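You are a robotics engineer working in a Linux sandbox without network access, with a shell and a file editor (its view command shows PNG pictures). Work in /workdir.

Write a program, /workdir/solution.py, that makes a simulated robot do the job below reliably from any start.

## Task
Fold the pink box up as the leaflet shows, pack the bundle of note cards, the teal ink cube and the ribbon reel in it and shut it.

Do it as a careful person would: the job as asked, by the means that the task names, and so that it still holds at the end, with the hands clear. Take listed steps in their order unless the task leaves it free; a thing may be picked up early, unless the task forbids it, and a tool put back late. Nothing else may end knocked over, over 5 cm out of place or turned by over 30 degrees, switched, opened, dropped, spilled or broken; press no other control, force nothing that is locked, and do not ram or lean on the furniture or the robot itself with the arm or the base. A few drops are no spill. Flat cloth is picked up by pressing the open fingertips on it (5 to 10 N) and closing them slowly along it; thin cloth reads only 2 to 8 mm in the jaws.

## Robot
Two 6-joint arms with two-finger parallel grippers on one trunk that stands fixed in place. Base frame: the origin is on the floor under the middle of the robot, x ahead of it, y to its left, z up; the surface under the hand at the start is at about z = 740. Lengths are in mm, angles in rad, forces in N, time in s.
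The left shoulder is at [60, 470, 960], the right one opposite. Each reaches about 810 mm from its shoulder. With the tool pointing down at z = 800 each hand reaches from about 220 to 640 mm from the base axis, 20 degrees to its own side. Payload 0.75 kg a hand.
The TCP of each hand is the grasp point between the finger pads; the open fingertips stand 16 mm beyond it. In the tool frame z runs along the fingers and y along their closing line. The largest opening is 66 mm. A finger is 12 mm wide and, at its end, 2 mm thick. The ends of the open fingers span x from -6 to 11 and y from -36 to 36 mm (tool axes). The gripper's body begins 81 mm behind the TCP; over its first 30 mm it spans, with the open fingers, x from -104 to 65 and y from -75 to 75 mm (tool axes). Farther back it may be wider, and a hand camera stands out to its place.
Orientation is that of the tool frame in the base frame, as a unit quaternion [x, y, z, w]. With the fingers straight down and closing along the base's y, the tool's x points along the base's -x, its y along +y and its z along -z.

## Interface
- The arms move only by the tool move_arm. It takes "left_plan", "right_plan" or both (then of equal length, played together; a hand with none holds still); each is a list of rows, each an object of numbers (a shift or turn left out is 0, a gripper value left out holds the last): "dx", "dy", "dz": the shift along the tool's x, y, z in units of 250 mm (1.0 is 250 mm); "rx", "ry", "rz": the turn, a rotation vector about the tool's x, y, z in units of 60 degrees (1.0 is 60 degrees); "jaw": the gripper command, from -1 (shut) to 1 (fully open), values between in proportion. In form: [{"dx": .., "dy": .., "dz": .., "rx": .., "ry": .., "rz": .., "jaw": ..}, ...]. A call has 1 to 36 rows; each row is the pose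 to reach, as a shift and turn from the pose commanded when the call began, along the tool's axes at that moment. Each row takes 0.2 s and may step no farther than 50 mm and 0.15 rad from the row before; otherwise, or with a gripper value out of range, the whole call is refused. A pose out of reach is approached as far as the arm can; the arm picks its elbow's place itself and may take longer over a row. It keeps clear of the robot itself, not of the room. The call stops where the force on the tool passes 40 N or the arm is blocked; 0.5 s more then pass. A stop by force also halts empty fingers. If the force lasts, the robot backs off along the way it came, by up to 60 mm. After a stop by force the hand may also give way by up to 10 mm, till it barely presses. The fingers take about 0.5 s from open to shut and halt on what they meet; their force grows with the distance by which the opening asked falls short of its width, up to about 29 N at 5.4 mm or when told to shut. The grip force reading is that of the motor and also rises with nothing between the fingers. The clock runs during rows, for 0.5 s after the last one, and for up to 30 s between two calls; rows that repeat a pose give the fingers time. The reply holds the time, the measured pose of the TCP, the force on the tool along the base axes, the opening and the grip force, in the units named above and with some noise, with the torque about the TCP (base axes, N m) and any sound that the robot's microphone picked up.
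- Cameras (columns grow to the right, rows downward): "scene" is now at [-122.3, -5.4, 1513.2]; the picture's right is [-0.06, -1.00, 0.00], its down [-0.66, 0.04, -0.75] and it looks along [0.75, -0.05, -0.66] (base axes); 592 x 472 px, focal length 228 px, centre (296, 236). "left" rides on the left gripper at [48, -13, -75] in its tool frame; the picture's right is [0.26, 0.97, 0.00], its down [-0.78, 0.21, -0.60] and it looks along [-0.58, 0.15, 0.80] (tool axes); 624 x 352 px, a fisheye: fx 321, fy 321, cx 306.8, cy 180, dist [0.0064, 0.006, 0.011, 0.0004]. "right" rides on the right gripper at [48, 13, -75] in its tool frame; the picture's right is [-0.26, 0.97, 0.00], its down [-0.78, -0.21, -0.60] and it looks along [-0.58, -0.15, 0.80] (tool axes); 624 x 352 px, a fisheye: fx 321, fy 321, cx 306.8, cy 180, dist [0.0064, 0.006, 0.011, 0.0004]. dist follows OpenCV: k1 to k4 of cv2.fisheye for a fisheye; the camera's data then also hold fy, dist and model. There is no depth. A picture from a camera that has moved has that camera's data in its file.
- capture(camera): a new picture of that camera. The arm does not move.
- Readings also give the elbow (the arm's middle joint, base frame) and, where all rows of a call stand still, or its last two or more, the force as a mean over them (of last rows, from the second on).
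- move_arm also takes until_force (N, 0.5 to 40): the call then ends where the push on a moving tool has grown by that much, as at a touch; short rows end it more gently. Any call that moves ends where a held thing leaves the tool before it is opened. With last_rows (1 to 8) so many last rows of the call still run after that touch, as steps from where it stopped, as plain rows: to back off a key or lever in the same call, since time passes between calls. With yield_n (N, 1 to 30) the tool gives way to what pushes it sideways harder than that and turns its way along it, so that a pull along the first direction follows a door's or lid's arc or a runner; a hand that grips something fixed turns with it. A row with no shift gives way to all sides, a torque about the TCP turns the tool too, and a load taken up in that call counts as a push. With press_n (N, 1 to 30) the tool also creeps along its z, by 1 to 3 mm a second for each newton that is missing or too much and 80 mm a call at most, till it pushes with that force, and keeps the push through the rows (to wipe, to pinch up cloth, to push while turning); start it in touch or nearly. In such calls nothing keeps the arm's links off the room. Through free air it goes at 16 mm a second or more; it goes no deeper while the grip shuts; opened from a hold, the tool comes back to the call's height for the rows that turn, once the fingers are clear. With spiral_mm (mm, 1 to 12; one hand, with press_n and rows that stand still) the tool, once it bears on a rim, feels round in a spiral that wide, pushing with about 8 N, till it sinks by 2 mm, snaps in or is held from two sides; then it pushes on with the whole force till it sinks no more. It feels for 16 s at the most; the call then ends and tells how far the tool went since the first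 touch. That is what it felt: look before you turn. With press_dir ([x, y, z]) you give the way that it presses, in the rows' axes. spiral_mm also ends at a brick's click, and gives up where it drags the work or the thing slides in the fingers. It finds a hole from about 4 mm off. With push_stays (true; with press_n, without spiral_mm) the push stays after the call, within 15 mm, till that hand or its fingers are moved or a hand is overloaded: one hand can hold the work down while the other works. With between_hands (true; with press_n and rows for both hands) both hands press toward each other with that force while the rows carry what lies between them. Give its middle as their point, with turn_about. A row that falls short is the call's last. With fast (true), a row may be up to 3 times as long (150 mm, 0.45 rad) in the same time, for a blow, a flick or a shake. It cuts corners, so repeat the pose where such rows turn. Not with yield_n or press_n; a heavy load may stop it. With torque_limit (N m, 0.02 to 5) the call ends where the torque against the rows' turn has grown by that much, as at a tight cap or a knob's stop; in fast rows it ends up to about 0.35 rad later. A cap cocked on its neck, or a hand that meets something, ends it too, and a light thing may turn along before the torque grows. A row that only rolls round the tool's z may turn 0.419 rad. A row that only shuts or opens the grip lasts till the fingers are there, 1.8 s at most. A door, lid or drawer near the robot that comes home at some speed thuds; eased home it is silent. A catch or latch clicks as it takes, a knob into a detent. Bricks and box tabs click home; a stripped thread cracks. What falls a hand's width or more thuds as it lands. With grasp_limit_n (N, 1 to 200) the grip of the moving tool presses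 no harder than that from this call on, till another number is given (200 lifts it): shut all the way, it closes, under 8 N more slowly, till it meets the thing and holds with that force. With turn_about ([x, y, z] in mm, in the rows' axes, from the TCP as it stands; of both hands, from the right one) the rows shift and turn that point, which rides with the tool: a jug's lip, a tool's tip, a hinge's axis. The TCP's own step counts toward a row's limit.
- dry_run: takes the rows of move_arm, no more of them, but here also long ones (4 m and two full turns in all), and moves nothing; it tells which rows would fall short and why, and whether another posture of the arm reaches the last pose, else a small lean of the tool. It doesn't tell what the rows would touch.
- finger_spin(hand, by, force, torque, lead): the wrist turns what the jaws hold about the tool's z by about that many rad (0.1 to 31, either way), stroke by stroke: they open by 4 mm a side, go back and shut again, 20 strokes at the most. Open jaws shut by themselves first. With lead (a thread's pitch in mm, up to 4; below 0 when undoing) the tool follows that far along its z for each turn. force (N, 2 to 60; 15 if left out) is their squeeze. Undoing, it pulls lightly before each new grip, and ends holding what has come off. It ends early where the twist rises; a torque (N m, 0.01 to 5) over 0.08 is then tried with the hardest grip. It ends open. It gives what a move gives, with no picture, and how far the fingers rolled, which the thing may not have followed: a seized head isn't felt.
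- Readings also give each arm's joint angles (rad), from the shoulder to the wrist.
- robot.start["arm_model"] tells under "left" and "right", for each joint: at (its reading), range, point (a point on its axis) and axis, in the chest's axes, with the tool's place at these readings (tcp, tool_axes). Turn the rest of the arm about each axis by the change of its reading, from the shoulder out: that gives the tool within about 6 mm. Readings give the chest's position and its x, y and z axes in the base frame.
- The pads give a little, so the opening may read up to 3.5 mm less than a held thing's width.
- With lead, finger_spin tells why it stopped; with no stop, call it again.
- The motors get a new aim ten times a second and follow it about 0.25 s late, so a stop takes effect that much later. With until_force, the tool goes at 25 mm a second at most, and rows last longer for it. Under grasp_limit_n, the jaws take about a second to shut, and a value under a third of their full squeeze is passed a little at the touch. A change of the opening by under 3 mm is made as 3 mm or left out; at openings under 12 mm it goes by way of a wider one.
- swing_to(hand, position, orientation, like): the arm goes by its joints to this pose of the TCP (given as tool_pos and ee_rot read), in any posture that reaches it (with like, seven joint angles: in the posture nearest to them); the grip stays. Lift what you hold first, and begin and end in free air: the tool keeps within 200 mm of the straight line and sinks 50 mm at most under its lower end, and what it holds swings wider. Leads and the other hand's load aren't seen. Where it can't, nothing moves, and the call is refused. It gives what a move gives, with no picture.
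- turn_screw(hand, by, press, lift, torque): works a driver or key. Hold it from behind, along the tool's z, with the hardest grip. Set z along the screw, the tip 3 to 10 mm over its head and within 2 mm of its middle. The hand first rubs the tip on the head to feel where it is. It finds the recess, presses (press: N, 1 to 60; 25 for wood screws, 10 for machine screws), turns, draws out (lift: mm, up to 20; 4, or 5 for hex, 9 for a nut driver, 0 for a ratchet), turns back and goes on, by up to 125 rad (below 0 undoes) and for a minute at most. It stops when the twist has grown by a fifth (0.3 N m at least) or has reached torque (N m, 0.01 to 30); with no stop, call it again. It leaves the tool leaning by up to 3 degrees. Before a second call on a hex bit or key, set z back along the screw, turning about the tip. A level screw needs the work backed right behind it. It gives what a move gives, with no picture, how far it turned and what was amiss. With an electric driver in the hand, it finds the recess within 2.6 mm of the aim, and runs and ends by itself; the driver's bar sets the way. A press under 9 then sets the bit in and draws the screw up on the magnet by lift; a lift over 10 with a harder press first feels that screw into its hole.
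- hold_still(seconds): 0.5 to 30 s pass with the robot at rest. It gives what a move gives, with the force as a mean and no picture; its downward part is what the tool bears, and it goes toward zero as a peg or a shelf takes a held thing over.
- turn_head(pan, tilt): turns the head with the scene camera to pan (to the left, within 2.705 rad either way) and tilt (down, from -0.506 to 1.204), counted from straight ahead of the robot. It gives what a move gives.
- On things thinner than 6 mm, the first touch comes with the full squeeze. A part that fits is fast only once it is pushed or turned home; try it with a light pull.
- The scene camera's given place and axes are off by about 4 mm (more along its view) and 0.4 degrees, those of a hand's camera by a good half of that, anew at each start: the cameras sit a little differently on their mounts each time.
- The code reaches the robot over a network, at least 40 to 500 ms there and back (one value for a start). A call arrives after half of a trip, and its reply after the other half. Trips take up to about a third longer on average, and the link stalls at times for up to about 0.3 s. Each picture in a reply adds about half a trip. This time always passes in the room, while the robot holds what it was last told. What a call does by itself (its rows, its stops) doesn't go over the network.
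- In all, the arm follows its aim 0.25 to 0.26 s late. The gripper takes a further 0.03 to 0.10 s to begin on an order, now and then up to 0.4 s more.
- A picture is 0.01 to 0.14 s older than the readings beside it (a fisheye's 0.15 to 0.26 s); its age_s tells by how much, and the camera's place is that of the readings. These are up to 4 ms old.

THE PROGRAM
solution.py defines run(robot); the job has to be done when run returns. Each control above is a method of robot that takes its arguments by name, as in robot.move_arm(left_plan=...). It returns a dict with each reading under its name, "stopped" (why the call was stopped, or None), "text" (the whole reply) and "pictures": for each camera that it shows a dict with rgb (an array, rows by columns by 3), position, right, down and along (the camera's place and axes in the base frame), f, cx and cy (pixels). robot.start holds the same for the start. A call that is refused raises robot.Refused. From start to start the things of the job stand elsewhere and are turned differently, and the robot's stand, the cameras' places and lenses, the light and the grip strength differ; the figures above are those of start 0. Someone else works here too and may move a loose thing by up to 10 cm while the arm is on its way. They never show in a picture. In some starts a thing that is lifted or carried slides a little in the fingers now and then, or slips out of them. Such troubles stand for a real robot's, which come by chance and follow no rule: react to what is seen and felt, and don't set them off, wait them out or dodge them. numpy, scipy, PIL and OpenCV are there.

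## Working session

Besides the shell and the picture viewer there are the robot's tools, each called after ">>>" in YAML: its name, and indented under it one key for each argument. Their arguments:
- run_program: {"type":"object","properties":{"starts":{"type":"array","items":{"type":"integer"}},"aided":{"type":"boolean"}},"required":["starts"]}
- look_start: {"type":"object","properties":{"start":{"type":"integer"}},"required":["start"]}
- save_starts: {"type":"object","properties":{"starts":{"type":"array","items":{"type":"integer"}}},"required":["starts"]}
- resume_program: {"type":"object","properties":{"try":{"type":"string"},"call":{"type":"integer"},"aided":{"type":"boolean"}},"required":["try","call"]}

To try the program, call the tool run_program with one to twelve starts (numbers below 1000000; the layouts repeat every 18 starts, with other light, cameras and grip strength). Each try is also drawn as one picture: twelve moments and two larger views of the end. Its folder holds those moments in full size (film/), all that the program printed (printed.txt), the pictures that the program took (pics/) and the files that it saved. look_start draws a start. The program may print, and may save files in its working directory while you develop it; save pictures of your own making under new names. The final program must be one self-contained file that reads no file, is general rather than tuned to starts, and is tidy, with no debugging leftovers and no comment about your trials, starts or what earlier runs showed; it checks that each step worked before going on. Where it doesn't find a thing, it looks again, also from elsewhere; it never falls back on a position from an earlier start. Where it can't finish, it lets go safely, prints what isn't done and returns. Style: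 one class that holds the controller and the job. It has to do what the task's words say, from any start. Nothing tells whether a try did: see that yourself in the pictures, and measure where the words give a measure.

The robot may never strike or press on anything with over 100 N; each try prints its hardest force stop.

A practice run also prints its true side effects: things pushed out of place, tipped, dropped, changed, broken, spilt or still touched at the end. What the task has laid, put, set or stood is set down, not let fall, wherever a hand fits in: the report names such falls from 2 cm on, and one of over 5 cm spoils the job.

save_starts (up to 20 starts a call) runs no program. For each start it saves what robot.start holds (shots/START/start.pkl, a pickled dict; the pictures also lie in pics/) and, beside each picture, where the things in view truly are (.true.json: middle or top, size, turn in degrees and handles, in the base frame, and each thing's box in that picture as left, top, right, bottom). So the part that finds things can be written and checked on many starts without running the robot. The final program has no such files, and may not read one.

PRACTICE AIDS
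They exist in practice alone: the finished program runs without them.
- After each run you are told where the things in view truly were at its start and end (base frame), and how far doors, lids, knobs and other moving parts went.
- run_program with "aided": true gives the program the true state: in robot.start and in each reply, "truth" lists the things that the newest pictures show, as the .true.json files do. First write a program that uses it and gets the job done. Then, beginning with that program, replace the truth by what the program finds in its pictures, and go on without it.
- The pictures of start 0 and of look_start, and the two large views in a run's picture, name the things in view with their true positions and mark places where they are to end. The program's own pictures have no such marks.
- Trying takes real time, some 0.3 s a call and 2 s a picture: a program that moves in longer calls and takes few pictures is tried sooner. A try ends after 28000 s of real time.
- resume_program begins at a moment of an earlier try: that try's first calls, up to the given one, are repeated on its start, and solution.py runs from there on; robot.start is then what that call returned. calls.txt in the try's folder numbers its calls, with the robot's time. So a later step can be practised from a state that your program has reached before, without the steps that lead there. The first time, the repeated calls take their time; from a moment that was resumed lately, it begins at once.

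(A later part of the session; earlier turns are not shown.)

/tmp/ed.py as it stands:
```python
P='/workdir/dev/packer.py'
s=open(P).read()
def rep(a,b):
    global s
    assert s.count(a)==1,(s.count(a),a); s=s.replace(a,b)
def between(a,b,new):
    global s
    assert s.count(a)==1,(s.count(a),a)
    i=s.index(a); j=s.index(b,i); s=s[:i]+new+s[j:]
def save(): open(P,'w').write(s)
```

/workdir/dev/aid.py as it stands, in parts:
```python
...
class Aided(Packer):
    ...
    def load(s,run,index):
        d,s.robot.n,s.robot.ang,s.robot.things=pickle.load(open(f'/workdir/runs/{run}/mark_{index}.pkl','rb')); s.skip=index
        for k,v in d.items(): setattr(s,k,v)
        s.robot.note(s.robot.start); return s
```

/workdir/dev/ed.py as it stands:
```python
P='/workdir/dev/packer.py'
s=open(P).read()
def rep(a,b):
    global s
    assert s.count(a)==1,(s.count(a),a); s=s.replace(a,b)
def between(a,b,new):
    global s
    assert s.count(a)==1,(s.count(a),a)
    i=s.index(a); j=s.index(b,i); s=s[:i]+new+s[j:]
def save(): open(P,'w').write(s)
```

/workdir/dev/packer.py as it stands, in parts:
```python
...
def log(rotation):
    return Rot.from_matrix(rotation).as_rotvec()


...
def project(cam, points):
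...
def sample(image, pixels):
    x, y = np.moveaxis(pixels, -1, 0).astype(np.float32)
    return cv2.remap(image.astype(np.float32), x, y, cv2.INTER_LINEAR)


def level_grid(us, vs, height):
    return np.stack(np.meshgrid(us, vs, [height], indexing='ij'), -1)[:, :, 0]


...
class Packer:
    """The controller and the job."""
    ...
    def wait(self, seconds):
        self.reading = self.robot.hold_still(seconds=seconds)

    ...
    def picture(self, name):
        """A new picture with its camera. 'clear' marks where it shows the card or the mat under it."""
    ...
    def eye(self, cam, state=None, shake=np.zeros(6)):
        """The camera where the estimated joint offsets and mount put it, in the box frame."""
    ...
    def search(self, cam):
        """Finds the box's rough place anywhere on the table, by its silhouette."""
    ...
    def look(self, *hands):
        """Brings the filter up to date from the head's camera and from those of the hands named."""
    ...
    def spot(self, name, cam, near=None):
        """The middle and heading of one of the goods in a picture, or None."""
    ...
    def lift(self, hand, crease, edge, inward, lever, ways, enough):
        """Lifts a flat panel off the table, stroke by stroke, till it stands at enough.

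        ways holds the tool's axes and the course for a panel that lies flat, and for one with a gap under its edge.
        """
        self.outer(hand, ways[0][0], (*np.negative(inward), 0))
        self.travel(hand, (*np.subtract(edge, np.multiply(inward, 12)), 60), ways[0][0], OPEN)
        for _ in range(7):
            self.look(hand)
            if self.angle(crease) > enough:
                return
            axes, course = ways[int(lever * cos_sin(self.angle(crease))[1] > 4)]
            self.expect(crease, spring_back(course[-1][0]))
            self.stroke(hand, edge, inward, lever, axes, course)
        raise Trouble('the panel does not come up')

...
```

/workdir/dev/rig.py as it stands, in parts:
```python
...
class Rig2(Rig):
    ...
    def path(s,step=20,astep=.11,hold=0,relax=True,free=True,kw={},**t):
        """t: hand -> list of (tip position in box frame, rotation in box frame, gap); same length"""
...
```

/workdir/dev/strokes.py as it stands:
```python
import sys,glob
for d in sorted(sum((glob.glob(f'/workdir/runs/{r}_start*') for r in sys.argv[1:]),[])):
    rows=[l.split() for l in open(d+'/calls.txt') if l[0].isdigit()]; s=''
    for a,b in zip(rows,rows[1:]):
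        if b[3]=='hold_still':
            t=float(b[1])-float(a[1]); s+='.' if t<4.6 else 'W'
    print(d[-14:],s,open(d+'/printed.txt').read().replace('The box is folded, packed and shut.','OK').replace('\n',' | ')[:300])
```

```bash
cd /workdir/dev; cat > /tmp/s.py <<'E'
import sys,pickle,json,numpy as np,cv2; sys.path[:0]=['/workdir/dev','/workdir/dev/old']
from PIL import Image
import packer as M
class R:
    start=pickle.load(open('/workdir/shots/0/start.pkl','rb'))
    def capture(s,camera):
        d=json.load(open(s.p[:-4]+'.json')); d['rgb']=np.array(Image.open(s.p).convert('RGB')); return {'pictures':{camera:d}}
D=[e for k in (0,1) for e in pickle.load(open(f'/tmp/goodset{k}.pkl','rb'))]; cols=[]
keep=[]; mt=cv2.matchTemplate
def spy(a,b,c): keep.append(a); return mt(a,b,c)
cv2.matchTemplate=spy
for e in D:
    if any(k in e['f'] for k in ('083_start22/pics/490','094_start134/pics/514','087_start150/pics/657','083_start29/pics/494')):
        r=R(); P=M.Packer(r); P.state=e['state']; r.p=e['f']; cam=P.picture('scene'); print(P.spot(M.CARDS,cam,(0,0)),P.info)
        us=np.arange(-130,131); cols.append(np.vstack([M.sample(cam['rgb'],M.project(P.eye(cam),M.level_grid(us,us,25))),keep[-1]*255]))
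Image.fromarray(np.hstack(cols).clip(0,255).astype(np.uint8)).save('/tmp/a.png')
E
python3 /tmp/s.py
```

```text
(array([30.,  9.]), 86) 0.54592633
(array([28.,  8.]), -90) 0.53892994
(array([29.,  8.]), -90) 0.47284406
(array([30., 10.]), 86) 0.53093106
```

View /tmp/a.png

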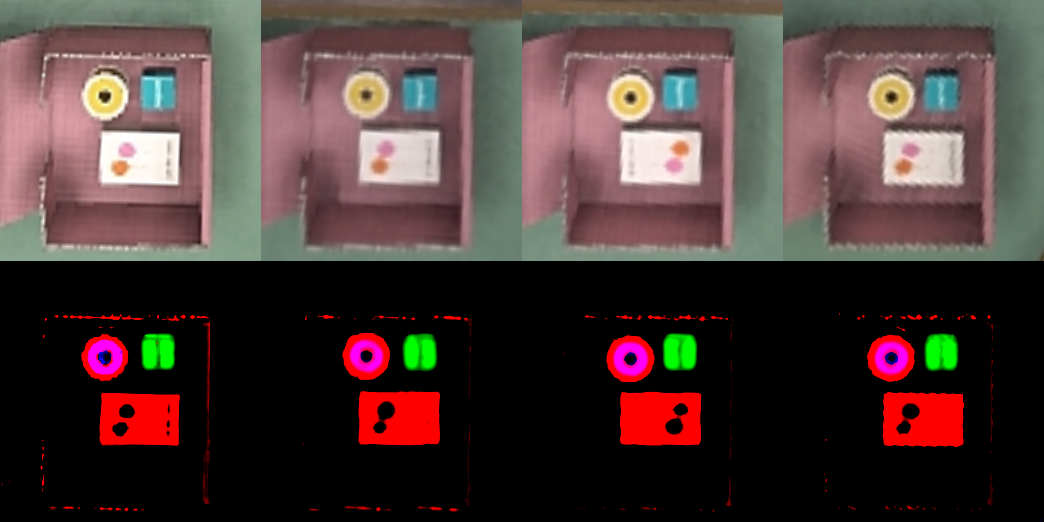

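```bash
cd /workdir; cp dev/packer.py dev/old/packer_102.py; printf "import sys; sys.path.insert(0,'/workdir/dev')\nfrom aid import *\ndef run(robot):\n    Aided(robot,stop=9).run()\n" > solution.py
```

```text
(no output)
```

>>> run_program:
  starts: [230,165,169]
  aided: true

```text
start 230: the program ran to its end; ended at 866 s after 350 calls; force stops 0; side effects: none; picture: runs/102_start230/film.png
truly, at the start (base frame, mm): pink box middle [453.0, -196.0, 741.0], turned -169.0 degrees; bundle of note cards middle [479.0, 143.0, 757.0], turned -88.0 degrees; pink box inside top [453.0, -198.0, 743.0], turned -169.0 degrees; teal ink cube middle [387.0, 140.0, 757.0], turned -88.0 degrees; ribbon reel middle [311.0, 137.0, 757.0], turned -88.0 degrees; pink box right side middle [337.0, -220.0, 741.0], turned to 0.0 degrees (shut 90.0, open 0.0); pink box right front ear middle [316.0, -114.0, 741.0], turned to -0.0 degrees (shut 90.0, open 0.0); pink box front wall middle [431.0, -90.0, 741.0], turned to -0.0 degrees (shut 90.0, open 0.0); pink box right back ear middle [358.0, -325.0, 741.0], turned to 0.0 degrees (shut 90.0, open 0.0); pink box wall top middle [425.0, -61.0, 741.0], turned to -0.0 degrees (shut 90.0, open 0.0); pink box back wall middle [474.0, -302.0, 741.0], turned to -0.0 degrees (shut 90.0, open 0.0); pink box inner wall middle [420.0, -32.0, 741.0], turned to -0.0 degrees (shut 90.0, open 0.0); pink box left side middle [569.0, -173.0, 741.0], turned to 0.0 degrees (shut 90.0, open 0.0); pink box left front ear middle [547.0, -67.0, 741.0], turned to -0.0 degrees (shut 90.0, open 0.0); order board middle [401.0, 141.0, 744.0], turned -88.0 degrees; pink box left back ear middle [590.0, -278.0, 741.0], turned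 to 0.0 degrees (shut 90.0, open 0.0)
truly, at the end (base frame, mm): pink box middle [419.0, -189.0, 741.0], turned -179.0 degrees; bundle of note cards middle [479.0, 143.0, 757.0], turned -88.0 degrees; pink box inside top [419.0, -190.0, 743.0], turned -179.0 degrees; teal ink cube middle [387.0, 140.0, 757.0], turned -88.0 degrees; ribbon reel middle [311.0, 137.0, 757.0], turned -88.0 degrees; folded yellow t-shirt middle [381.0, 361.0, 792.0], turned -90.0 degrees; folded yellow t-shirt middle [387.0, 355.0, 771.0], turned -89.0 degrees; folded yellow t-shirt middle [390.0, 360.0, 750.0], turned -91.0 degrees; pink box lid flap middle [426.0, -498.0, 742.0], turned to 0.0 degrees (shut 90.0, open 0.0); pink box right lid wing middle [316.0, -406.0, 742.0], turned to 0.0 degrees (shut 90.0, open 0.0); pink box lid middle [424.0, -400.0, 742.0], turned to -0.1 degrees (shut 90.0, open 0.0); pink box right back ear middle [357.0, -270.0, 769.0], turned to 86.3 degrees (shut 90.0, open 0.0); pink box left lid wing middle [531.0, -401.0, 742.0], turned to 0.1 degrees (shut 90.0, open 0.0); pink box back wall middle [421.0, -297.0, 742.0], turned to 0.1 degrees (shut 90.0, open 0.0); pink box left back ear middle [485.0, -267.0, 771.0], turned to 86.4 degrees (shut 90.0, open 0.0); order board middle [401.0, 141.0, 744.0], turned -88.0 degrees
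truly, parts that move: pink box right side turns from 90 (shut) to 0 (open) degrees: 0 at the start, 0 to 146.7 on the way, 87.1 at the end; pink box right front ear turns from 90 (shut) to 0 (open) degrees: -0 at the start, -27.9 to 147.2 on the way, 86.9 at the end; pink box front wall turns from 90 (shut) to 0 (open) degrees: -0 at the start, -1.2 to 79.1 on the way, 42.3 at the end; pink box right back ear turns from 90 (shut) to 0 (open) degrees: 0 at the start, -27.9 to 146.7 on the way, 86.3 at the end; pink box wall top turns from 90 (shut) to 0 (open) degrees: -0 at the start, -0.7 to 15.2 on the way, 5.1 at the end; pink box back wall turns from 90 (shut) to 0 (open) degrees: -0 at the start, -0.3 to 0.3 on the way, 0.1 at the end; pink box inner wall turns from 90 (shut) to 0 (open) degrees: -0 at the start, -1.6 to 14 on the way, 1.2 at the end; pink box left side turns from 90 (shut) to 0 (open) degrees: 0 at the start, 0 to 143.3 on the way, 84.5 at the end
lift the front wall: the panel does not come up
Not done: roll in the inner wall, lift the back wall, fold in a wing, fold in the flap, pack the bundle of note cards, pack the teal ink cube, pack the ribbon reel, shut the lid

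start 165: the program ran to its end; ended at 726 s after 315 calls; force stops 0; side effects: order box is still touched; picture: runs/102_start165/film.png
truly, at the start (base frame, mm): pink box middle [428.0, -132.0, 741.0], turned -168.0 degrees; bundle of note cards middle [440.0, 149.0, 757.0], turned 70.0 degrees; pink box inside top [429.0, -134.0, 743.0], turned -168.0 degrees; teal ink cube middle [527.0, 118.0, 757.0], turned 70.0 degrees; ribbon reel middle [598.0, 92.0, 757.0], turned 70.0 degrees; pink box right side middle [313.0, -157.0, 741.0], turned to 0.0 degrees (shut 90.0, open 0.0); pink box back wall middle [451.0, -238.0, 741.0], turned to -0.0 degrees (shut 90.0, open 0.0); pink box right back ear middle [336.0, -262.0, 741.0], turned to 0.0 degrees (shut 90.0, open 0.0); pink box front wall middle [405.0, -26.0, 741.0], turned to -0.0 degrees (shut 90.0, open 0.0); pink box right front ear middle [290.0, -52.0, 741.0], turned to -0.0 degrees (shut 90.0, open 0.0); pink box wall top middle [399.0, 3.0, 741.0], turned to -0.0 degrees (shut 90.0, open 0.0); pink box left side middle [544.0, -107.0, 741.0], turned to 0.0 degrees (shut 90.0, open 0.0); pink box inner wall middle [393.0, 32.0, 741.0], turned to -0.0 degrees (shut 90.0, open 0.0); pink box left back ear middle [566.0, -212.0, 741.0], turned to 0.0 degrees (shut 90.0, open 0.0); pink box left front ear middle [521.0, -2.0, 741.0], turned to -0.0 degrees (shut 90.0, open 0.0); pink box lid middle [473.0, -339.0, 741.0], turned to 0.0 degrees (shut 90.0, open 0.0)
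truly, at the end (base frame, mm): pink box middle [412.0, -187.0, 741.0], turned 179.0 degrees; bundle of note cards middle [440.0, 149.0, 757.0], turned 70.0 degrees; pink box inside top [412.0, -188.0, 743.0], turned 179.0 degrees; teal ink cube middle [527.0, 118.0, 757.0], turned 70.0 degrees; ribbon reel middle [598.0, 92.0, 757.0], turned 70.0 degrees; pink box inner wall middle [415.0, -45.0, 803.0], turned to 1.3 degrees (shut 90.0, open 0.0); pink box right back ear middle [346.0, -265.0, 769.0], turned to 86.1 degrees (shut 90.0, open 0.0); pink box right side middle [319.0, -185.0, 768.0], turned to 87.0 degrees (shut 90.0, open 0.0); pink box back wall middle [409.0, -295.0, 741.0], turned to 0.1 degrees (shut 90.0, open 0.0); pink box left back ear middle [475.0, -268.0, 771.0], turned to 86.3 degrees (shut 90.0, open 0.0); pink box left side middle [506.0, -189.0, 768.0], turned to 84.2 degrees (shut 90.0, open 0.0); pink box wall top middle [414.0, -65.0, 781.0], turned to 4.0 degrees (shut 90.0, open 0.0); pink box right front ear middle [350.0, -105.0, 770.0], turned to 86.4 degrees (shut 90.0, open 0.0); pink box front wall middle [414.0, -86.0, 760.0], turned to 43.9 degrees (shut 90.0, open 0.0); pink box left front ear middle [479.0, -107.0, 771.0], turned to 85.2 degrees (shut 90.0, open 0.0); pink box lid middle [407.0, -398.0, 742.0], turned to -0.1 degrees (shut 90.0, open 0.0)
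truly, parts that move: pink box right side turns from 90 (shut) to 0 (open) degrees: 0 at the start, 0 to 146.8 on the way, 87 at the end; pink box back wall turns from 90 (shut) to 0 (open) degrees: -0 at the start, -0.4 to 0.5 on the way, 0.1 at the end; pink box right back ear turns from 90 (shut) to 0 (open) degrees: 0 at the start, -27.9 to 146.7 on the way, 86.1 at the end; pink box front wall turns from 90 (shut) to 0 (open) degrees: -0 at the start, -2.1 to 81.3 on the way, 43.9 at the end; pink box right front ear turns from 90 (shut) to 0 (open) degrees: -0 at the start, -27.9 to 146.2 on the way, 86.4 at the end; pink box wall top turns from 90 (shut) to 0 (open) degrees: -0 at the start, -0.2 to 17.3 on the way, 4 at the end; pink box left side turns from 90 (shut) to 0 (open) degrees: 0 at the start, 0 to 143.1 on the way, 84.2 at the end; pink box inner wall turns from 90 (shut) to 0 (open) degrees: -0 at the start, -1.6 to 14 on the way, 1.3 at the end
Not done: roll in the inner wall, lift the back wall, fold in a wing, fold in the flap, pack the bundle of note cards, pack the teal ink cube, pack the ribbon reel, shut the lid

start 169: the program ran to its end; ended at 917 s after 418 calls; force stops 0; side effects: order box is still touched; picture: runs/102_start169/film.png
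truly, at the start (base frame, mm): pink box middle [353.0, -170.0, 741.0], turned -180.0 degrees; bundle of note cards middle [556.0, 158.0, 757.0], turned -77.0 degrees; pink box inside top [353.0, -171.0, 743.0], turned -180.0 degrees; teal ink cube middle [467.0, 137.0, 757.0], turned -77.0 degrees; ribbon reel middle [393.0, 119.0, 757.0], turned -77.0 degrees; pink box front wall middle [352.0, -61.0, 741.0], turned to -0.0 degrees (shut 90.0, open 0.0); folded yellow t-shirt middle [381.0, 361.0, 792.0], turned -90.0 degrees; pink box wall top middle [352.0, -31.0, 741.0], turned to -0.0 degrees (shut 90.0, open 0.0); pink box right side middle [235.0, -170.0, 741.0], turned to 0.0 degrees (shut 90.0, open 0.0); pink box right front ear middle [234.0, -63.0, 741.0], turned to -0.0 degrees (shut 90.0, open 0.0); pink box inner wall middle [352.0, -2.0, 741.0], turned to -0.0 degrees (shut 90.0, open 0.0); folded yellow t-shirt middle [387.0, 355.0, 771.0], turned -89.0 degrees; pink box left side middle [471.0, -169.0, 741.0], turned to 0.0 degrees (shut 90.0, open 0.0); pink box back wall middle [353.0, -278.0, 741.0], turned to -0.0 degrees (shut 90.0, open 0.0); pink box left front ear middle [470.0, -62.0, 741.0], turned to -0.0 degrees (shut 90.0, open 0.0); folded yellow t-shirt middle [390.0, 359.0, 750.0], turned -91.0 degrees
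truly, at the end (base frame, mm): pink box middle [410.0, -192.0, 741.0], turned 179.0 degrees; bundle of note cards middle [556.0, 158.0, 757.0], turned -77.0 degrees; pink box inside top [410.0, -194.0, 743.0], turned 179.0 degrees; teal ink cube middle [467.0, 137.0, 757.0], turned -77.0 degrees; ribbon reel middle [393.0, 119.0, 757.0], turned -77.0 degrees; pink box inner wall middle [413.0, -50.0, 802.0], turned to 1.3 degrees (shut 90.0, open 0.0); pink box right back ear middle [344.0, -271.0, 770.0], turned to 86.0 degrees (shut 90.0, open 0.0); pink box right side middle [316.0, -190.0, 768.0], turned to 86.2 degrees (shut 90.0, open 0.0); pink box back wall middle [407.0, -301.0, 741.0], turned to 0.1 degrees (shut 90.0, open 0.0); pink box left back ear middle [472.0, -274.0, 770.0], turned to 86.2 degrees (shut 90.0, open 0.0); pink box left side middle [503.0, -195.0, 768.0], turned to 85.1 degrees (shut 90.0, open 0.0); pink box wall top middle [413.0, -69.0, 780.0], turned to 4.8 degrees (shut 90.0, open 0.0); pink box right front ear middle [348.0, -111.0, 770.0], turned to 86.9 degrees (shut 90.0, open 0.0); pink box front wall middle [412.0, -91.0, 760.0], turned to 42.7 degrees (shut 90.0, open 0.0); pink box left front ear middle [476.0, -114.0, 770.0], turned to 86.0 degrees (shut 90.0, open 0.0); pink box lid middle [404.0, -404.0, 742.0], turned to -0.1 degrees (shut 90.0, open 0.0)
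truly, parts that move: pink box front wall turns from 90 (shut) to 0 (open) degrees: -0 at the start, -2.5 to 79.3 on the way, 42.7 at the end; pink box wall top turns from 90 (shut) to 0 (open) degrees: -0 at the start, -0.6 to 16.7 on the way, 4.8 at the end; pink box right side turns from 90 (shut) to 0 (open) degrees: 0 at the start, 0 to 146.2 on the way, 86.2 at the end; pink box right front ear turns from 90 (shut) to 0 (open) degrees: -0 at the start, -27.6 to 147.5 on the way, 86.9 at the end; pink box inner wall turns from 90 (shut) to 0 (open) degrees: -0 at the start, -1.5 to 14.1 on the way, 1.3 at the end; pink box left side turns from 90 (shut) to 0 (open) degrees: 0 at the start, 0 to 144.6 on the way, 85.1 at the end; pink box back wall turns from 90 (shut) to 0 (open) degrees: -0 at the start, -0.6 to 0.7 on the way, 0.1 at the end; pink box left front ear turns from 90 (shut) to 0 (open) degrees: -0 at the start, -23.1 to 145.6 on the way, 86 at the end
lift the front wall: the panel does not come up
Not done: roll in the inner wall, lift the back wall, fold in a wing, fold in the flap, pack the bundle of note cards, pack the teal ink cube, pack the ribbon reel, shut the lid
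```

```bash
cd /workdir; grep -v '#D$' dev/packer.py > solution.py; R=$(ls -d runs/*_start230 | tail -1 | cut -c6-8); echo $R; python3 dev/strokes.py $R; sed -n '/STEP 8/,$p' runs/${R}_start230/log.txt | grep -v 'travel\|park' | sed 's/front>lift>//' | cut -c1-150 | head -50
```

```text
102
s/102_start165 ..W..WWWWW..... Not done: roll in the inner wall, lift the back wall, fold in a wing, fold in the flap, pack the bundle of note cards, pack the teal ink cube, pack the ribbon reel, shut the lid | 
s/102_start169 ..W..WWWWW......... lift the front wall: the panel does not come up | Not done: roll in the inner wall, lift the back wall, fold in a wing, fold in the flap, pack the bundle of note cards, pack the teal ink cube, pack the ribbon reel, shut the lid | 
s/102_start230 ..W..WWWWW....... lift the front wall: the panel does not come up | Not done: roll in the inner wall, lift the back wall, fold in a wing, fold in the flap, pack the bundle of note cards, pack the teal ink cube, pack the ribbon reel, shut the lid | 
237 === STEP 8 lift the front wall []
241 front>hold:807 LOOK  s244/250 err [-2.4 -1.5 -1.3] 
242 front>hold>land>feel:488 | r -2 -10 12 e -2 -0 -1 F -1 -1 0 g0.0 | 419 -186 2 
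243 front>hold>land>feel:491 | r 0 -10 5 e 0 0 2 F -6 -3 10 g0.0 | 419 -186 2 
243 LAND -0.4
244 front>hold:808 | r -1 -11 5 e -1 -1 -0 F 6 5 6 g0.0 | 419 -187 2 
247 front>lift:843 LOOK  s233/240 l58/58 err [ 0.4 -1.8 -1. ] 
248 stroke:823 | l -10 207 25 e 0 1 -0 F 1 -0 -1 g66.0 | 418 -188 2 
249 stroke>land>feel:488 | l -10 203 11 e -0 0 1 F -7 8 -0 g66.0 | 418 -188 2 
250 stroke>land>feel:491 | l -10 203 2 e -0 -0 3 F -11 16 12 g66.0 | 418 -188 2 
250 LAND 0.7
251 stroke:825 | r -3 -10 4 e -2 -2 -1 F 3 -3 15 g0.0 | 418 -188 2 
252 stroke:826 | l -9 195 2 e 1 2 -0 F -10 18 8 g66.0 | 418 -188 2 
253 stroke:827 | l -10 192 2 e -0 -1 0 F -2 10 0 g66.0 | 418 -188 2 
254 stroke:830 | l -11 192 3 e -1 -1 -1 F 8 -3 -8 g66.0 | 418 -188 2 
255 stroke:830 | l -11 192 4 e -1 -1 -2 F -0 9 -8 g66.0 | 418 -188 2 
256 stroke:830 | l -10 178 48 e -0 -2 3 F -2 9 -6 g66.0 | 418 -188 1 fw=13 wt=13 iw=12
257 stroke:831 wait | 418 -188 1 fw=1 wt=-1 iw=-1
258 stroke:832 | r -3 -11 4 e -1 -2 -0 F 3 1 14 g0.0 | 418 -188 1 
259 stroke:833 | l -9 204 56 e 1 -2 2 F 6 -7 -1 g66.0 | 418 -188 1 
261 front>lift:843 LOOK  s231/234 l57/58 err [ 0.4 -1.7 -0.1] 
262 stroke:823 | l -10 207 23 e -0 1 -2 F -6 8 -1 g66.0 | 418 -188 1 
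263 stroke>land>feel:488 | l -9 204 10 e 1 1 -0 F 1 1 -1 g66.0 | 418 -188 1 
264 stroke>land>feel:491 | l -10 203 2 e 0 -0 2 F -6 8 10 g66.0 | 418 -188 1 
264 LAND 0.4
265 stroke:825 | r -3 -10 4 e -1 -2 -0 F 1 -3 16 g0.0 | 418 -188 1 
266 stroke:826 | l -9 195 2 e 1 2 -0 F -10 17 7 g66.0 | 418 -188 1 
267 stroke:827 | l -12 192 2 e -2 -1 -0 F 0 6 2 g66.0 | 418 -188 1 
268 stroke:830 | l -12 192 2 e -2 -1 -2 F 3 4 -7 g66.0 | 418 -188 1 
269 stroke:830 | l -12 192 4 e -2 -0 -2 F -2 9 -8 g66.0 | 418 -188 1 
270 stroke:830 | l -12 177 49 e -2 -2 4 F -3 9 -6 g66.0 | 418 -188 1 fw=12 wt=15 iw=14
271 stroke:831 wait | 418 -188 1 fw=1 wt=-1 iw=-1
272 stroke:832 | r -3 -10 4 e -1 -3 -0 F 2 2 14 g0.0 | 418 -188 1 
273 stroke:833 | l -11 206 58 e -1 0 -0 F -4 5 -3 g66.0 | 418 -188 1 
275 front>lift:843 LOOK  s228/232 l58/58 err [ 0.2 -1.6 -0.2] 
276 stroke:823 | l -9 205 26 e 1 -1 1 F -1 3 -3 g66.0 | 418 -188 1 
277 stroke>land>feel:488 | l -11 204 10 e -1 1 -0 F -7 10 0 g66.0 | 418 -188 1 
278 stroke>land>feel:491 | l -10 204 2 e 0 1 2 F -7 10 11 g66.0 | 418 -188 1 
278 LAND 0.4
279 stroke:825 | r -3 -10 4 e -1 -3 -0 F 1 -3 17 g0.0 | 418 -188 1 
280 stroke:826 | l -9 194 2 e 1 1 -0 F -11 17 6 g66.0 | 418 -188 1 
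281 stroke:827 | l -12 192 2 e -2 -1 -0 F -2 9 0 g66.0 | 418 -188 1 
282 stroke:830 | l -12 192 2 e -2 -1 -2 F 5 3 -8 g66.0 | 418 -188 1 
283 stroke:830 | l -12 192 4 e -2 -0 -2 F 0 8 -9 g66.0 | 418 -188 1 
284 stroke:830 | l -12 177 49 e -2 -2 3 F -2 10 -5 g66.0 | 418 -189 1 fw=12 wt=14 iw=14
285 stroke:831 wait | 418 -189 1 
286 stroke:832 | r -3 -10 4 e -1 -3 -0 F -2 -1 14 g0.0 | 418 -189 1 fw=0 wt=0 iw=-1
287 stroke:833 | l -11 206 53 e -1 -0 -1 F -6 7 -1 g66.0 | 418 -189 1 
289 front>lift:843 LOOK  s232/238 l55/55 err [ 0.2 -1.  -0.2] 
290 stroke:823 | l -10 206 26 e -0 -0 1 F -8 10 -0 g66.0 | 418 -188 1 
```

```bash
cd /workdir; cat > dev/front.py <<'E'
"""Front-wall strokes of aided runs: tip and angles at the top of each stroke, and after the wait."""
import sys,glob,re
for d in [d for r in sys.argv[1:] for d in sorted(glob.glob(f'/workdir/runs/{r}_start*'))]:
    L=open(d+'/log.txt').read().split('\n'); A=dict(fw=0,wt=0,iw=0); out=[]; prev=None
    for l in L:
        if 'front>lift>stroke' in l and ' wait' in l:
            top=dict(A); A.update({k:int(v) for k,v in re.findall(r' (fw|wt|iw)=(-?\d+)',l)}); m=re.search(r'\| l -?\d+ (\d+) (\d+)',prev)
            out.append(f"{m[1]},{m[2]}:{top['fw']}/{top['wt']+top['iw']}>{A['fw']}" if int(m[2])<80 else f"B{top['fw']}>{A['fw']}")
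        elif '|' in l and 'LOOK' not in l: A.update({k:int(v) for k,v in re.findall(r' (fw|wt|iw)=(-?\d+)',l)})
        prev=l
    if out: print(d[14:].replace('_start',' '),*out)
E
python3 dev/front.py 085 094 102 | cut -c1-230
```

```text
085 114 176,51:11/34>0 174,49:17/27>20 B78>78
085 120 179,51:13/30>0 178,49:17/24>18 B81>81
085 121 178,48:13/25>13 177,49:13/29>13 176,51:12/30>0 175,49:17/25>17 B78>78
085 122 178,51:12/31>12 175,51:18/26>20 B79>79
085 123 178,51:14/27>14 179,52:14/29>14 179,50:15/29>15 B80>80
085 124 176,52:12/33>0 174,52:19/25>19 B79>79
085 125 177,51:13/30>13 175,51:17/26>19 B80>80
085 126 177,50:10/36>10 B78>78
085 127 177,51:15/25>15 176,52:20/21>20 B82>82
085 128 176,51:13/29>0 170,54:0/3>0 175,52:17/27>19 B81>81
085 129 177,51:11/32>11 174,50:19/25>19 B82>82
085 130 178,51:12/32>12 176,50:17/27>17 B80>80
094 131 175,52:9/39>0 B78>80
094 132 171,53:0/0>0 177,51:13/29>1 170,54:1/0>1 169,55:1/0>1 174,50:20/20>22 B80>80
094 133 177,51:14/27>1 178,51:13/29>1 173,54:1/-2>1 172,55:1/-2>1 176,50:19/20>21 B80>80
094 134 180,49:12/29>12 177,50:11/34>0 174,49:19/24>21 B79>79
094 135 178,49:13/27>1 173,51:1/-2>1 178,49:13/28>1 177,51:12/30>0 176,51:11/34>0 174,50:19/23>21 B78>78
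094 136 177,50:12/31>12 174,51:19/23>19 B78>78
094 137 176,49:9/35>9 B77>77
094 138 175,51:8/42>0 B78>78
094 141 170,54:0/-2>0 168,57:0/2>0 170,53:23/22>25 B80>80
094 144 177,53:12/33>0 174,51:18/28>18 B80>80
094 150 174,49:0/0>0 177,49:9/35>0 175,47:18/24>19 B78>78
094 152 177,52:12/32>12 175,49:18/25>20 B80>80
102 165 170,53:2/0>2 178,50:13/29>0 177,51:11/31>0 175,50:20/21>20 B80>80
102 169 172,52:0/0>0 177,51:14/27>1 177,51:14/27>14 170,53:0/0>0 177,51:14/27>1 175,53:13/31>0 170,54:0/1>0 174,52:19/23>19 B78>78
102 230 178,48:13/25>1 177,49:12/29>1 177,49:12/28>12 170,55:0/1>0 170,54:0/3>0 174,50:20/21>20 B78>78
```

```bash
cd /workdir/dev; cat > /tmp/e.py <<'E'
from ed import *
rep("        for _ in range(7):\n            self.look(hand)\n","        for _ in range(10):\n            self.look(hand)\n")
save()
E
PYTHONPATH=. python3 /tmp/e.py; cd ..; grep -v '#D$' dev/packer.py > solution.py; awk 'length>120' solution.py; diff <(grep -v '#D$' dev/old/packer_101.py) solution.py; python3 -c "import solution"
```

```text
229a230
>         self.taken = set()                                       # the goods that have been in the hand
681c682
<         ground = np.median(cam['rgb'][cam['mat']], 0) if cam['mat'].sum() > 500 else MAT_COLOUR
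---
>         gain = np.divide(MAT_COLOUR, np.median(cam['rgb'][cam['mat']], 0) if cam['mat'].sum() > 500 else MAT_COLOUR)
683c684,685
<         red, green, blue = cv2.split(sample(cam['rgb'] / ground * MAT_COLOUR, project(self.eye(cam), points)))
---
>         red, green, blue = cv2.split(sample(cam['rgb'] * gain, project(self.eye(cam), points)))
>         rose, warm, teal = np.array([red + blue - 2 * green, red - blue, np.minimum(green, blue) - red]) / (green + 30)
686,688c688,690
<         hues = np.dstack([(shine / around - 1.2) / .2,
<                           ((np.minimum(green, blue) - red) / (green + 30) - .2) / .25,
<                           ((np.minimum(red, green) - blue) / (green + 30) - .28) / .2]).clip(0, 1).astype(np.float32)
---
>         bright = (shine - around) / np.clip(255 * gain[:2].min() - around, 20, around / 2)
>         hues = np.dstack([np.minimum((bright - .6) / .4, (.15 - rose) / .12), (teal - .2) / .25,
>                           np.minimum(-rose - .23, warm - .15) / .15]).clip(0, 1).astype(np.float32)
690c692
<         best = (.35, None)
---
>         best = (.42, None)
838c840
<         for _ in range(7):
---
>         for _ in range(10):
1073c1075,1076
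<     def seek(self, name):
---
>     def seek(self, name, in_box):
>         """Looks for one of the goods in the box or outside it; None if it is not seen there."""
1078,1079c1081,1082
<             found = self.spot(name, cam)
<             if found:
---
>             found = self.spot(name, cam, (0, 0) if in_box else None)
>             if found and inside(found[0]) == in_box:
1081c1084
<         raise Trouble(f'the {name} is not to be seen')
---
>         return None
1097,1098c1100
<         middle, heading = self.seek(name)
<         if inside(middle):
---
>         if name in self.taken and self.seek(name, in_box=True):
1099a1102,1105
>         found = self.seek(name, in_box=False)
>         if not found:
>             raise Trouble(f'the {name} is not to be seen')
>         middle, heading = found
1115a1122
>         self.taken.add(name)
1122c1129
<         if not inside(self.seek(name)[0]):
---
>         if not self.seek(name, in_box=True):
```

>>> run_program:
  starts: [165,300,301,302,303,304,305,306,307,308,309,310]

```text
start 165: the program ran to its end; ended at 1219 s after 532 calls; force stops 6, the hardest at 45 N; side effects: none; picture: runs/103_start165/film.png
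truly, at the start (base frame, mm): pink box middle [428.0, -132.0, 741.0], turned -168.0 degrees; bundle of note cards middle [440.0, 149.0, 757.0], turned 70.0 degrees; pink box inside top [429.0, -134.0, 743.0], turned -168.0 degrees; teal ink cube middle [527.0, 118.0, 757.0], turned 70.0 degrees; ribbon reel middle [598.0, 92.0, 757.0], turned 70.0 degrees; pink box right side middle [313.0, -157.0, 741.0], turned to 0.0 degrees (shut 90.0, open 0.0); pink box back wall middle [451.0, -238.0, 741.0], turned to -0.0 degrees (shut 90.0, open 0.0); pink box right back ear middle [336.0, -262.0, 741.0], turned to 0.0 degrees (shut 90.0, open 0.0); pink box front wall middle [405.0, -26.0, 741.0], turned to -0.0 degrees (shut 90.0, open 0.0); pink box right front ear middle [290.0, -52.0, 741.0], turned to -0.0 degrees (shut 90.0, open 0.0); pink box wall top middle [399.0, 3.0, 741.0], turned to -0.0 degrees (shut 90.0, open 0.0); pink box left side middle [544.0, -107.0, 741.0], turned to 0.0 degrees (shut 90.0, open 0.0); pink box inner wall middle [393.0, 32.0, 741.0], turned to -0.0 degrees (shut 90.0, open 0.0); pink box left back ear middle [566.0, -212.0, 741.0], turned to 0.0 degrees (shut 90.0, open 0.0); pink box left front ear middle [521.0, -2.0, 741.0], turned to -0.0 degrees (shut 90.0, open 0.0); pink box lid middle [473.0, -339.0, 741.0], turned to 0.0 degrees (shut 90.0, open 0.0)
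truly, at the end (base frame, mm): pink box middle [364.0, -85.0, 741.0], turned 179.0 degrees; bundle of note cards middle [440.0, 149.0, 757.0], turned 70.0 degrees; pink box inside top [364.0, -87.0, 743.0], turned 179.0 degrees; teal ink cube middle [527.0, 118.0, 757.0], turned 70.0 degrees; ribbon reel middle [598.0, 92.0, 757.0], turned 70.0 degrees; pink box inner wall middle [366.0, 19.0, 814.0], turned to 1.5 degrees (shut 90.0, open 0.0); pink box right front ear middle [301.0, -5.0, 770.0], turned to 86.5 degrees (shut 90.0, open 0.0); pink box wall top middle [366.0, 28.0, 786.0], turned to 57.3 degrees (shut 90.0, open 0.0); pink box left back ear middle [428.0, -166.0, 771.0], turned to 86.5 degrees (shut 90.0, open 0.0); pink box front wall middle [366.0, 13.0, 762.0], turned to 51.0 degrees (shut 90.0, open 0.0); pink box right side middle [271.0, -84.0, 768.0], turned to 86.5 degrees (shut 90.0, open 0.0); pink box right back ear middle [299.0, -165.0, 770.0], turned to 85.0 degrees (shut 90.0, open 0.0); pink box left side middle [459.0, -87.0, 768.0], turned to 84.0 degrees (shut 90.0, open 0.0); pink box left front ear middle [431.0, -5.0, 771.0], turned to 85.0 degrees (shut 90.0, open 0.0); pink box back wall middle [363.0, -194.0, 742.0], turned to 0.0 degrees (shut 90.0, open 0.0); pink box lid middle [362.0, -297.0, 742.0], turned to -0.0 degrees (shut 90.0, open 0.0)
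truly, parts that move: pink box right side turns from 90 (shut) to 0 (open) degrees: 0 at the start, 0 to 151.6 on the way, 86.5 at the end; pink box back wall turns from 90 (shut) to 0 (open) degrees: -0 at the start, -0.3 to 0.2 on the way, 0 at the end; pink box right back ear turns from 90 (shut) to 0 (open) degrees: 0 at the start, -47.6 to 145.1 on the way, 85 at the end; pink box front wall turns from 90 (shut) to 0 (open) degrees: -0 at the start, -1 to 90.8 on the way, 51 at the end; pink box right front ear turns from 90 (shut) to 0 (open) degrees: -0 at the start, -42.7 to 147 on the way, 86.5 at the end; pink box wall top turns from 90 (shut) to 0 (open) degrees: -0 at the start, -1.1 to 98.9 on the way, 57.3 at the end; pink box left side turns from 90 (shut) to 0 (open) degrees: 0 at the start, 0 to 142.7 on the way, 84 at the end; pink box inner wall turns from 90 (shut) to 0 (open) degrees: -0 at the start, -5.4 to 13.9 on the way, 1.5 at the end
fold up a side: stopped in row 5 (right hand): the force on the tool passed its limit at 40 N (the readings are from after the stop); the commanded pose is now the measured one
roll in the inner wall: stopped in row 6 (left hand): the force on the tool passed its limit at 40 N (the readings are from after the stop); the commanded pose is now the measured one
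roll in the inner wall: stopped in row 9 (left hand): the force on the tool passed its limit at 45 N (the readings are from after the stop); the commanded pose is now the measured one
roll in the inner wall: stopped in row 8 (left hand): the force on the tool passed its limit at 40 N (the readings are from after the stop); the commanded pose is now the measured one
roll in the inner wall: stopped in row 6 (left hand): the force on the tool passed its limit at 40 N (the readings are from after the stop); the commanded pose is now the measured one
roll in the inner wall: stopped in row 6 (left hand): the force on the tool passed its limit at 40 N (the readings are from after the stop); the commanded pose is now the measured one
Not done: roll in the inner wall, lift the back wall, fold in a wing, fold in the flap, pack the bundle of note cards, pack the teal ink cube, pack the ribbon reel, shut the lid

start 300: the program ran to its end; ended at 1286 s after 529 calls; force stops 0; side effects: none; picture: runs/103_start300/film.png
truly, at the start (base frame, mm): pink box middle [354.0, 5.0, 741.0], turned -156.0 degrees; bundle of note cards middle [515.0, 237.0, 757.0], turned -111.0 degrees; pink box inside top [355.0, 3.0, 743.0], turned -156.0 degrees; teal ink cube middle [429.0, 269.0, 757.0], turned -111.0 degrees; ribbon reel middle [358.0, 296.0, 757.0], turned -111.0 degrees; pink box back wall middle [398.0, -94.0, 741.0], turned to -0.0 degrees (shut 90.0, open 0.0); pink box right side middle [246.0, -42.0, 741.0], turned to -0.0 degrees (shut 90.0, open 0.0); pink box front wall middle [311.0, 104.0, 741.0], turned to -0.0 degrees (shut 90.0, open 0.0); pink box left side middle [463.0, 52.0, 741.0], turned to 0.0 degrees (shut 90.0, open 0.0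); pink box right back ear middle [289.0, -141.0, 741.0], turned to 0.0 degrees (shut 90.0, open 0.0); pink box wall top middle [299.0, 131.0, 741.0], turned to -0.0 degrees (shut 90.0, open 0.0); pink box left back ear middle [505.0, -46.0, 741.0], turned to 0.0 degrees (shut 90.0, open 0.0); folded yellow t-shirt middle [381.0, 511.0, 792.0], turned -90.0 degrees; pink box right front ear middle [203.0, 56.0, 741.0], turned to -0.0 degrees (shut 90.0, open 0.0); pink box left front ear middle [419.0, 151.0, 741.0], turned to -0.0 degrees (shut 90.0, open 0.0); pink box inner wall middle [287.0, 158.0, 741.0], turned to -0.0 degrees (shut 90.0, open 0.0)
truly, at the end (base frame, mm): pink box middle [352.0, -83.0, 741.0], turned -180.0 degrees; bundle of note cards middle [385.0, -74.0, 751.0], turned -179.0 degrees; teal ink cube middle [318.0, -55.0, 751.0], turned -179.0 degrees; folded yellow t-shirt middle [381.0, 511.0, 792.0], turned -90.0 degrees; folded yellow t-shirt middle [387.0, 505.0, 771.0], turned -89.0 degrees; folded yellow t-shirt middle [390.0, 509.0, 750.0], turned -91.0 degrees; teal letter peg middle [407.0, -667.0, 762.0], turned -90.0 degrees; order board middle [443.0, 264.0, 744.0], turned -111.0 degrees; purple letter peg middle [473.0, -667.0, 762.0], turned -90.0 degrees; brown letter peg middle [407.0, -707.0, 762.0], turned -90.0 degrees; yellow letter peg middle [473.0, -707.0, 762.0], turned -90.0 degrees; red letter peg middle [407.0, -747.0, 762.0], turned -90.0 degrees; grey letter peg middle [473.0, -747.0, 762.0], turned -90.0 degrees; letter rack middle [440.0, -747.0, 749.0], turned -90.0 degrees; pink box back wall middle [352.0, -166.0, 768.0], turned to 87.7 degrees (shut 90.0, open 0.0); pink letter peg middle [407.0, -788.0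, 762.0], turned -90.0 degrees
truly, parts that move: pink box back wall turns from 90 (shut) to 0 (open) degrees: -0 at the start, -0.7 to 90.5 on the way, 87.7 at the end; pink box right side turns from 90 (shut) to 0 (open) degrees: -0 at the start, -0 to 146.3 on the way, 89.6 at the end; pink box front wall turns from 90 (shut) to 0 (open) degrees: -0 at the start, -3.5 to 91 on the way, 89.6 at the end; pink box left side turns from 90 (shut) to 0 (open) degrees: 0 at the start, 0 to 142.8 on the way, 89.6 at the end; pink box right back ear turns from 90 (shut) to 0 (open) degrees: 0 at the start, -27.8 to 147.9 on the way, 89.5 at the end; pink box wall top turns from 90 (shut) to 0 (open) degrees: -0 at the start, -0.2 to 97.3 on the way, 80.6 at the end; pink box left back ear turns from 90 (shut) to 0 (open) degrees: 0 at the start, -17.9 to 146.7 on the way, 89.5 at the end; pink box right front ear turns from 90 (shut) to 0 (open) degrees: -0 at the start, -27.9 to 145.6 on the way, 89.6 at the end
The box is folded, packed and shut.

start 301: the program ran to its end; ended at 1118 s after 454 calls; force stops 5, the hardest at 40 N; side effects: none; picture: runs/103_start301/film.png
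truly, at the start (base frame, mm): pink box middle [381.0, -105.0, 741.0], turned 169.0 degrees; bundle of note cards middle [337.0, 164.0, 757.0], turned 107.0 degrees; pink box inside top [381.0, -107.0, 743.0], turned 169.0 degrees; teal ink cube middle [425.0, 191.0, 757.0], turned 107.0 degrees; ribbon reel middle [498.0, 214.0, 757.0], turned 107.0 degrees; pink box right side middle [265.0, -83.0, 741.0], turned to 0.0 degrees (shut 90.0, open 0.0); pink box right front ear middle [286.0, 23.0, 741.0], turned to -0.0 degrees (shut 90.0, open 0.0); pink box right back ear middle [245.0, -188.0, 741.0], turned to 0.0 degrees (shut 90.0, open 0.0); pink box front wall middle [402.0, 1.0, 741.0], turned to -0.0 degrees (shut 90.0, open 0.0); pink box wall top middle [408.0, 30.0, 741.0], turned to -0.0 degrees (shut 90.0, open 0.0); pink box back wall middle [360.0, -212.0, 741.0], turned to -0.0 degrees (shut 90.0, open 0.0); order board middle [412.0, 187.0, 744.0], turned 107.0 degrees; pink box inner wall middle [414.0, 59.0, 741.0], turned to -0.0 degrees (shut 90.0, open 0.0); pink box left side middle [497.0, -128.0, 741.0], turned to 0.0 degrees (shut 90.0, open 0.0); pink box right lid wing middle [234.0, -295.0, 741.0], turned to 0.0 degrees (shut 90.0, open 0.0); pink box left front ear middle [518.0, -23.0, 741.0], turned to -0.0 degrees (shut 90.0, open 0.0)
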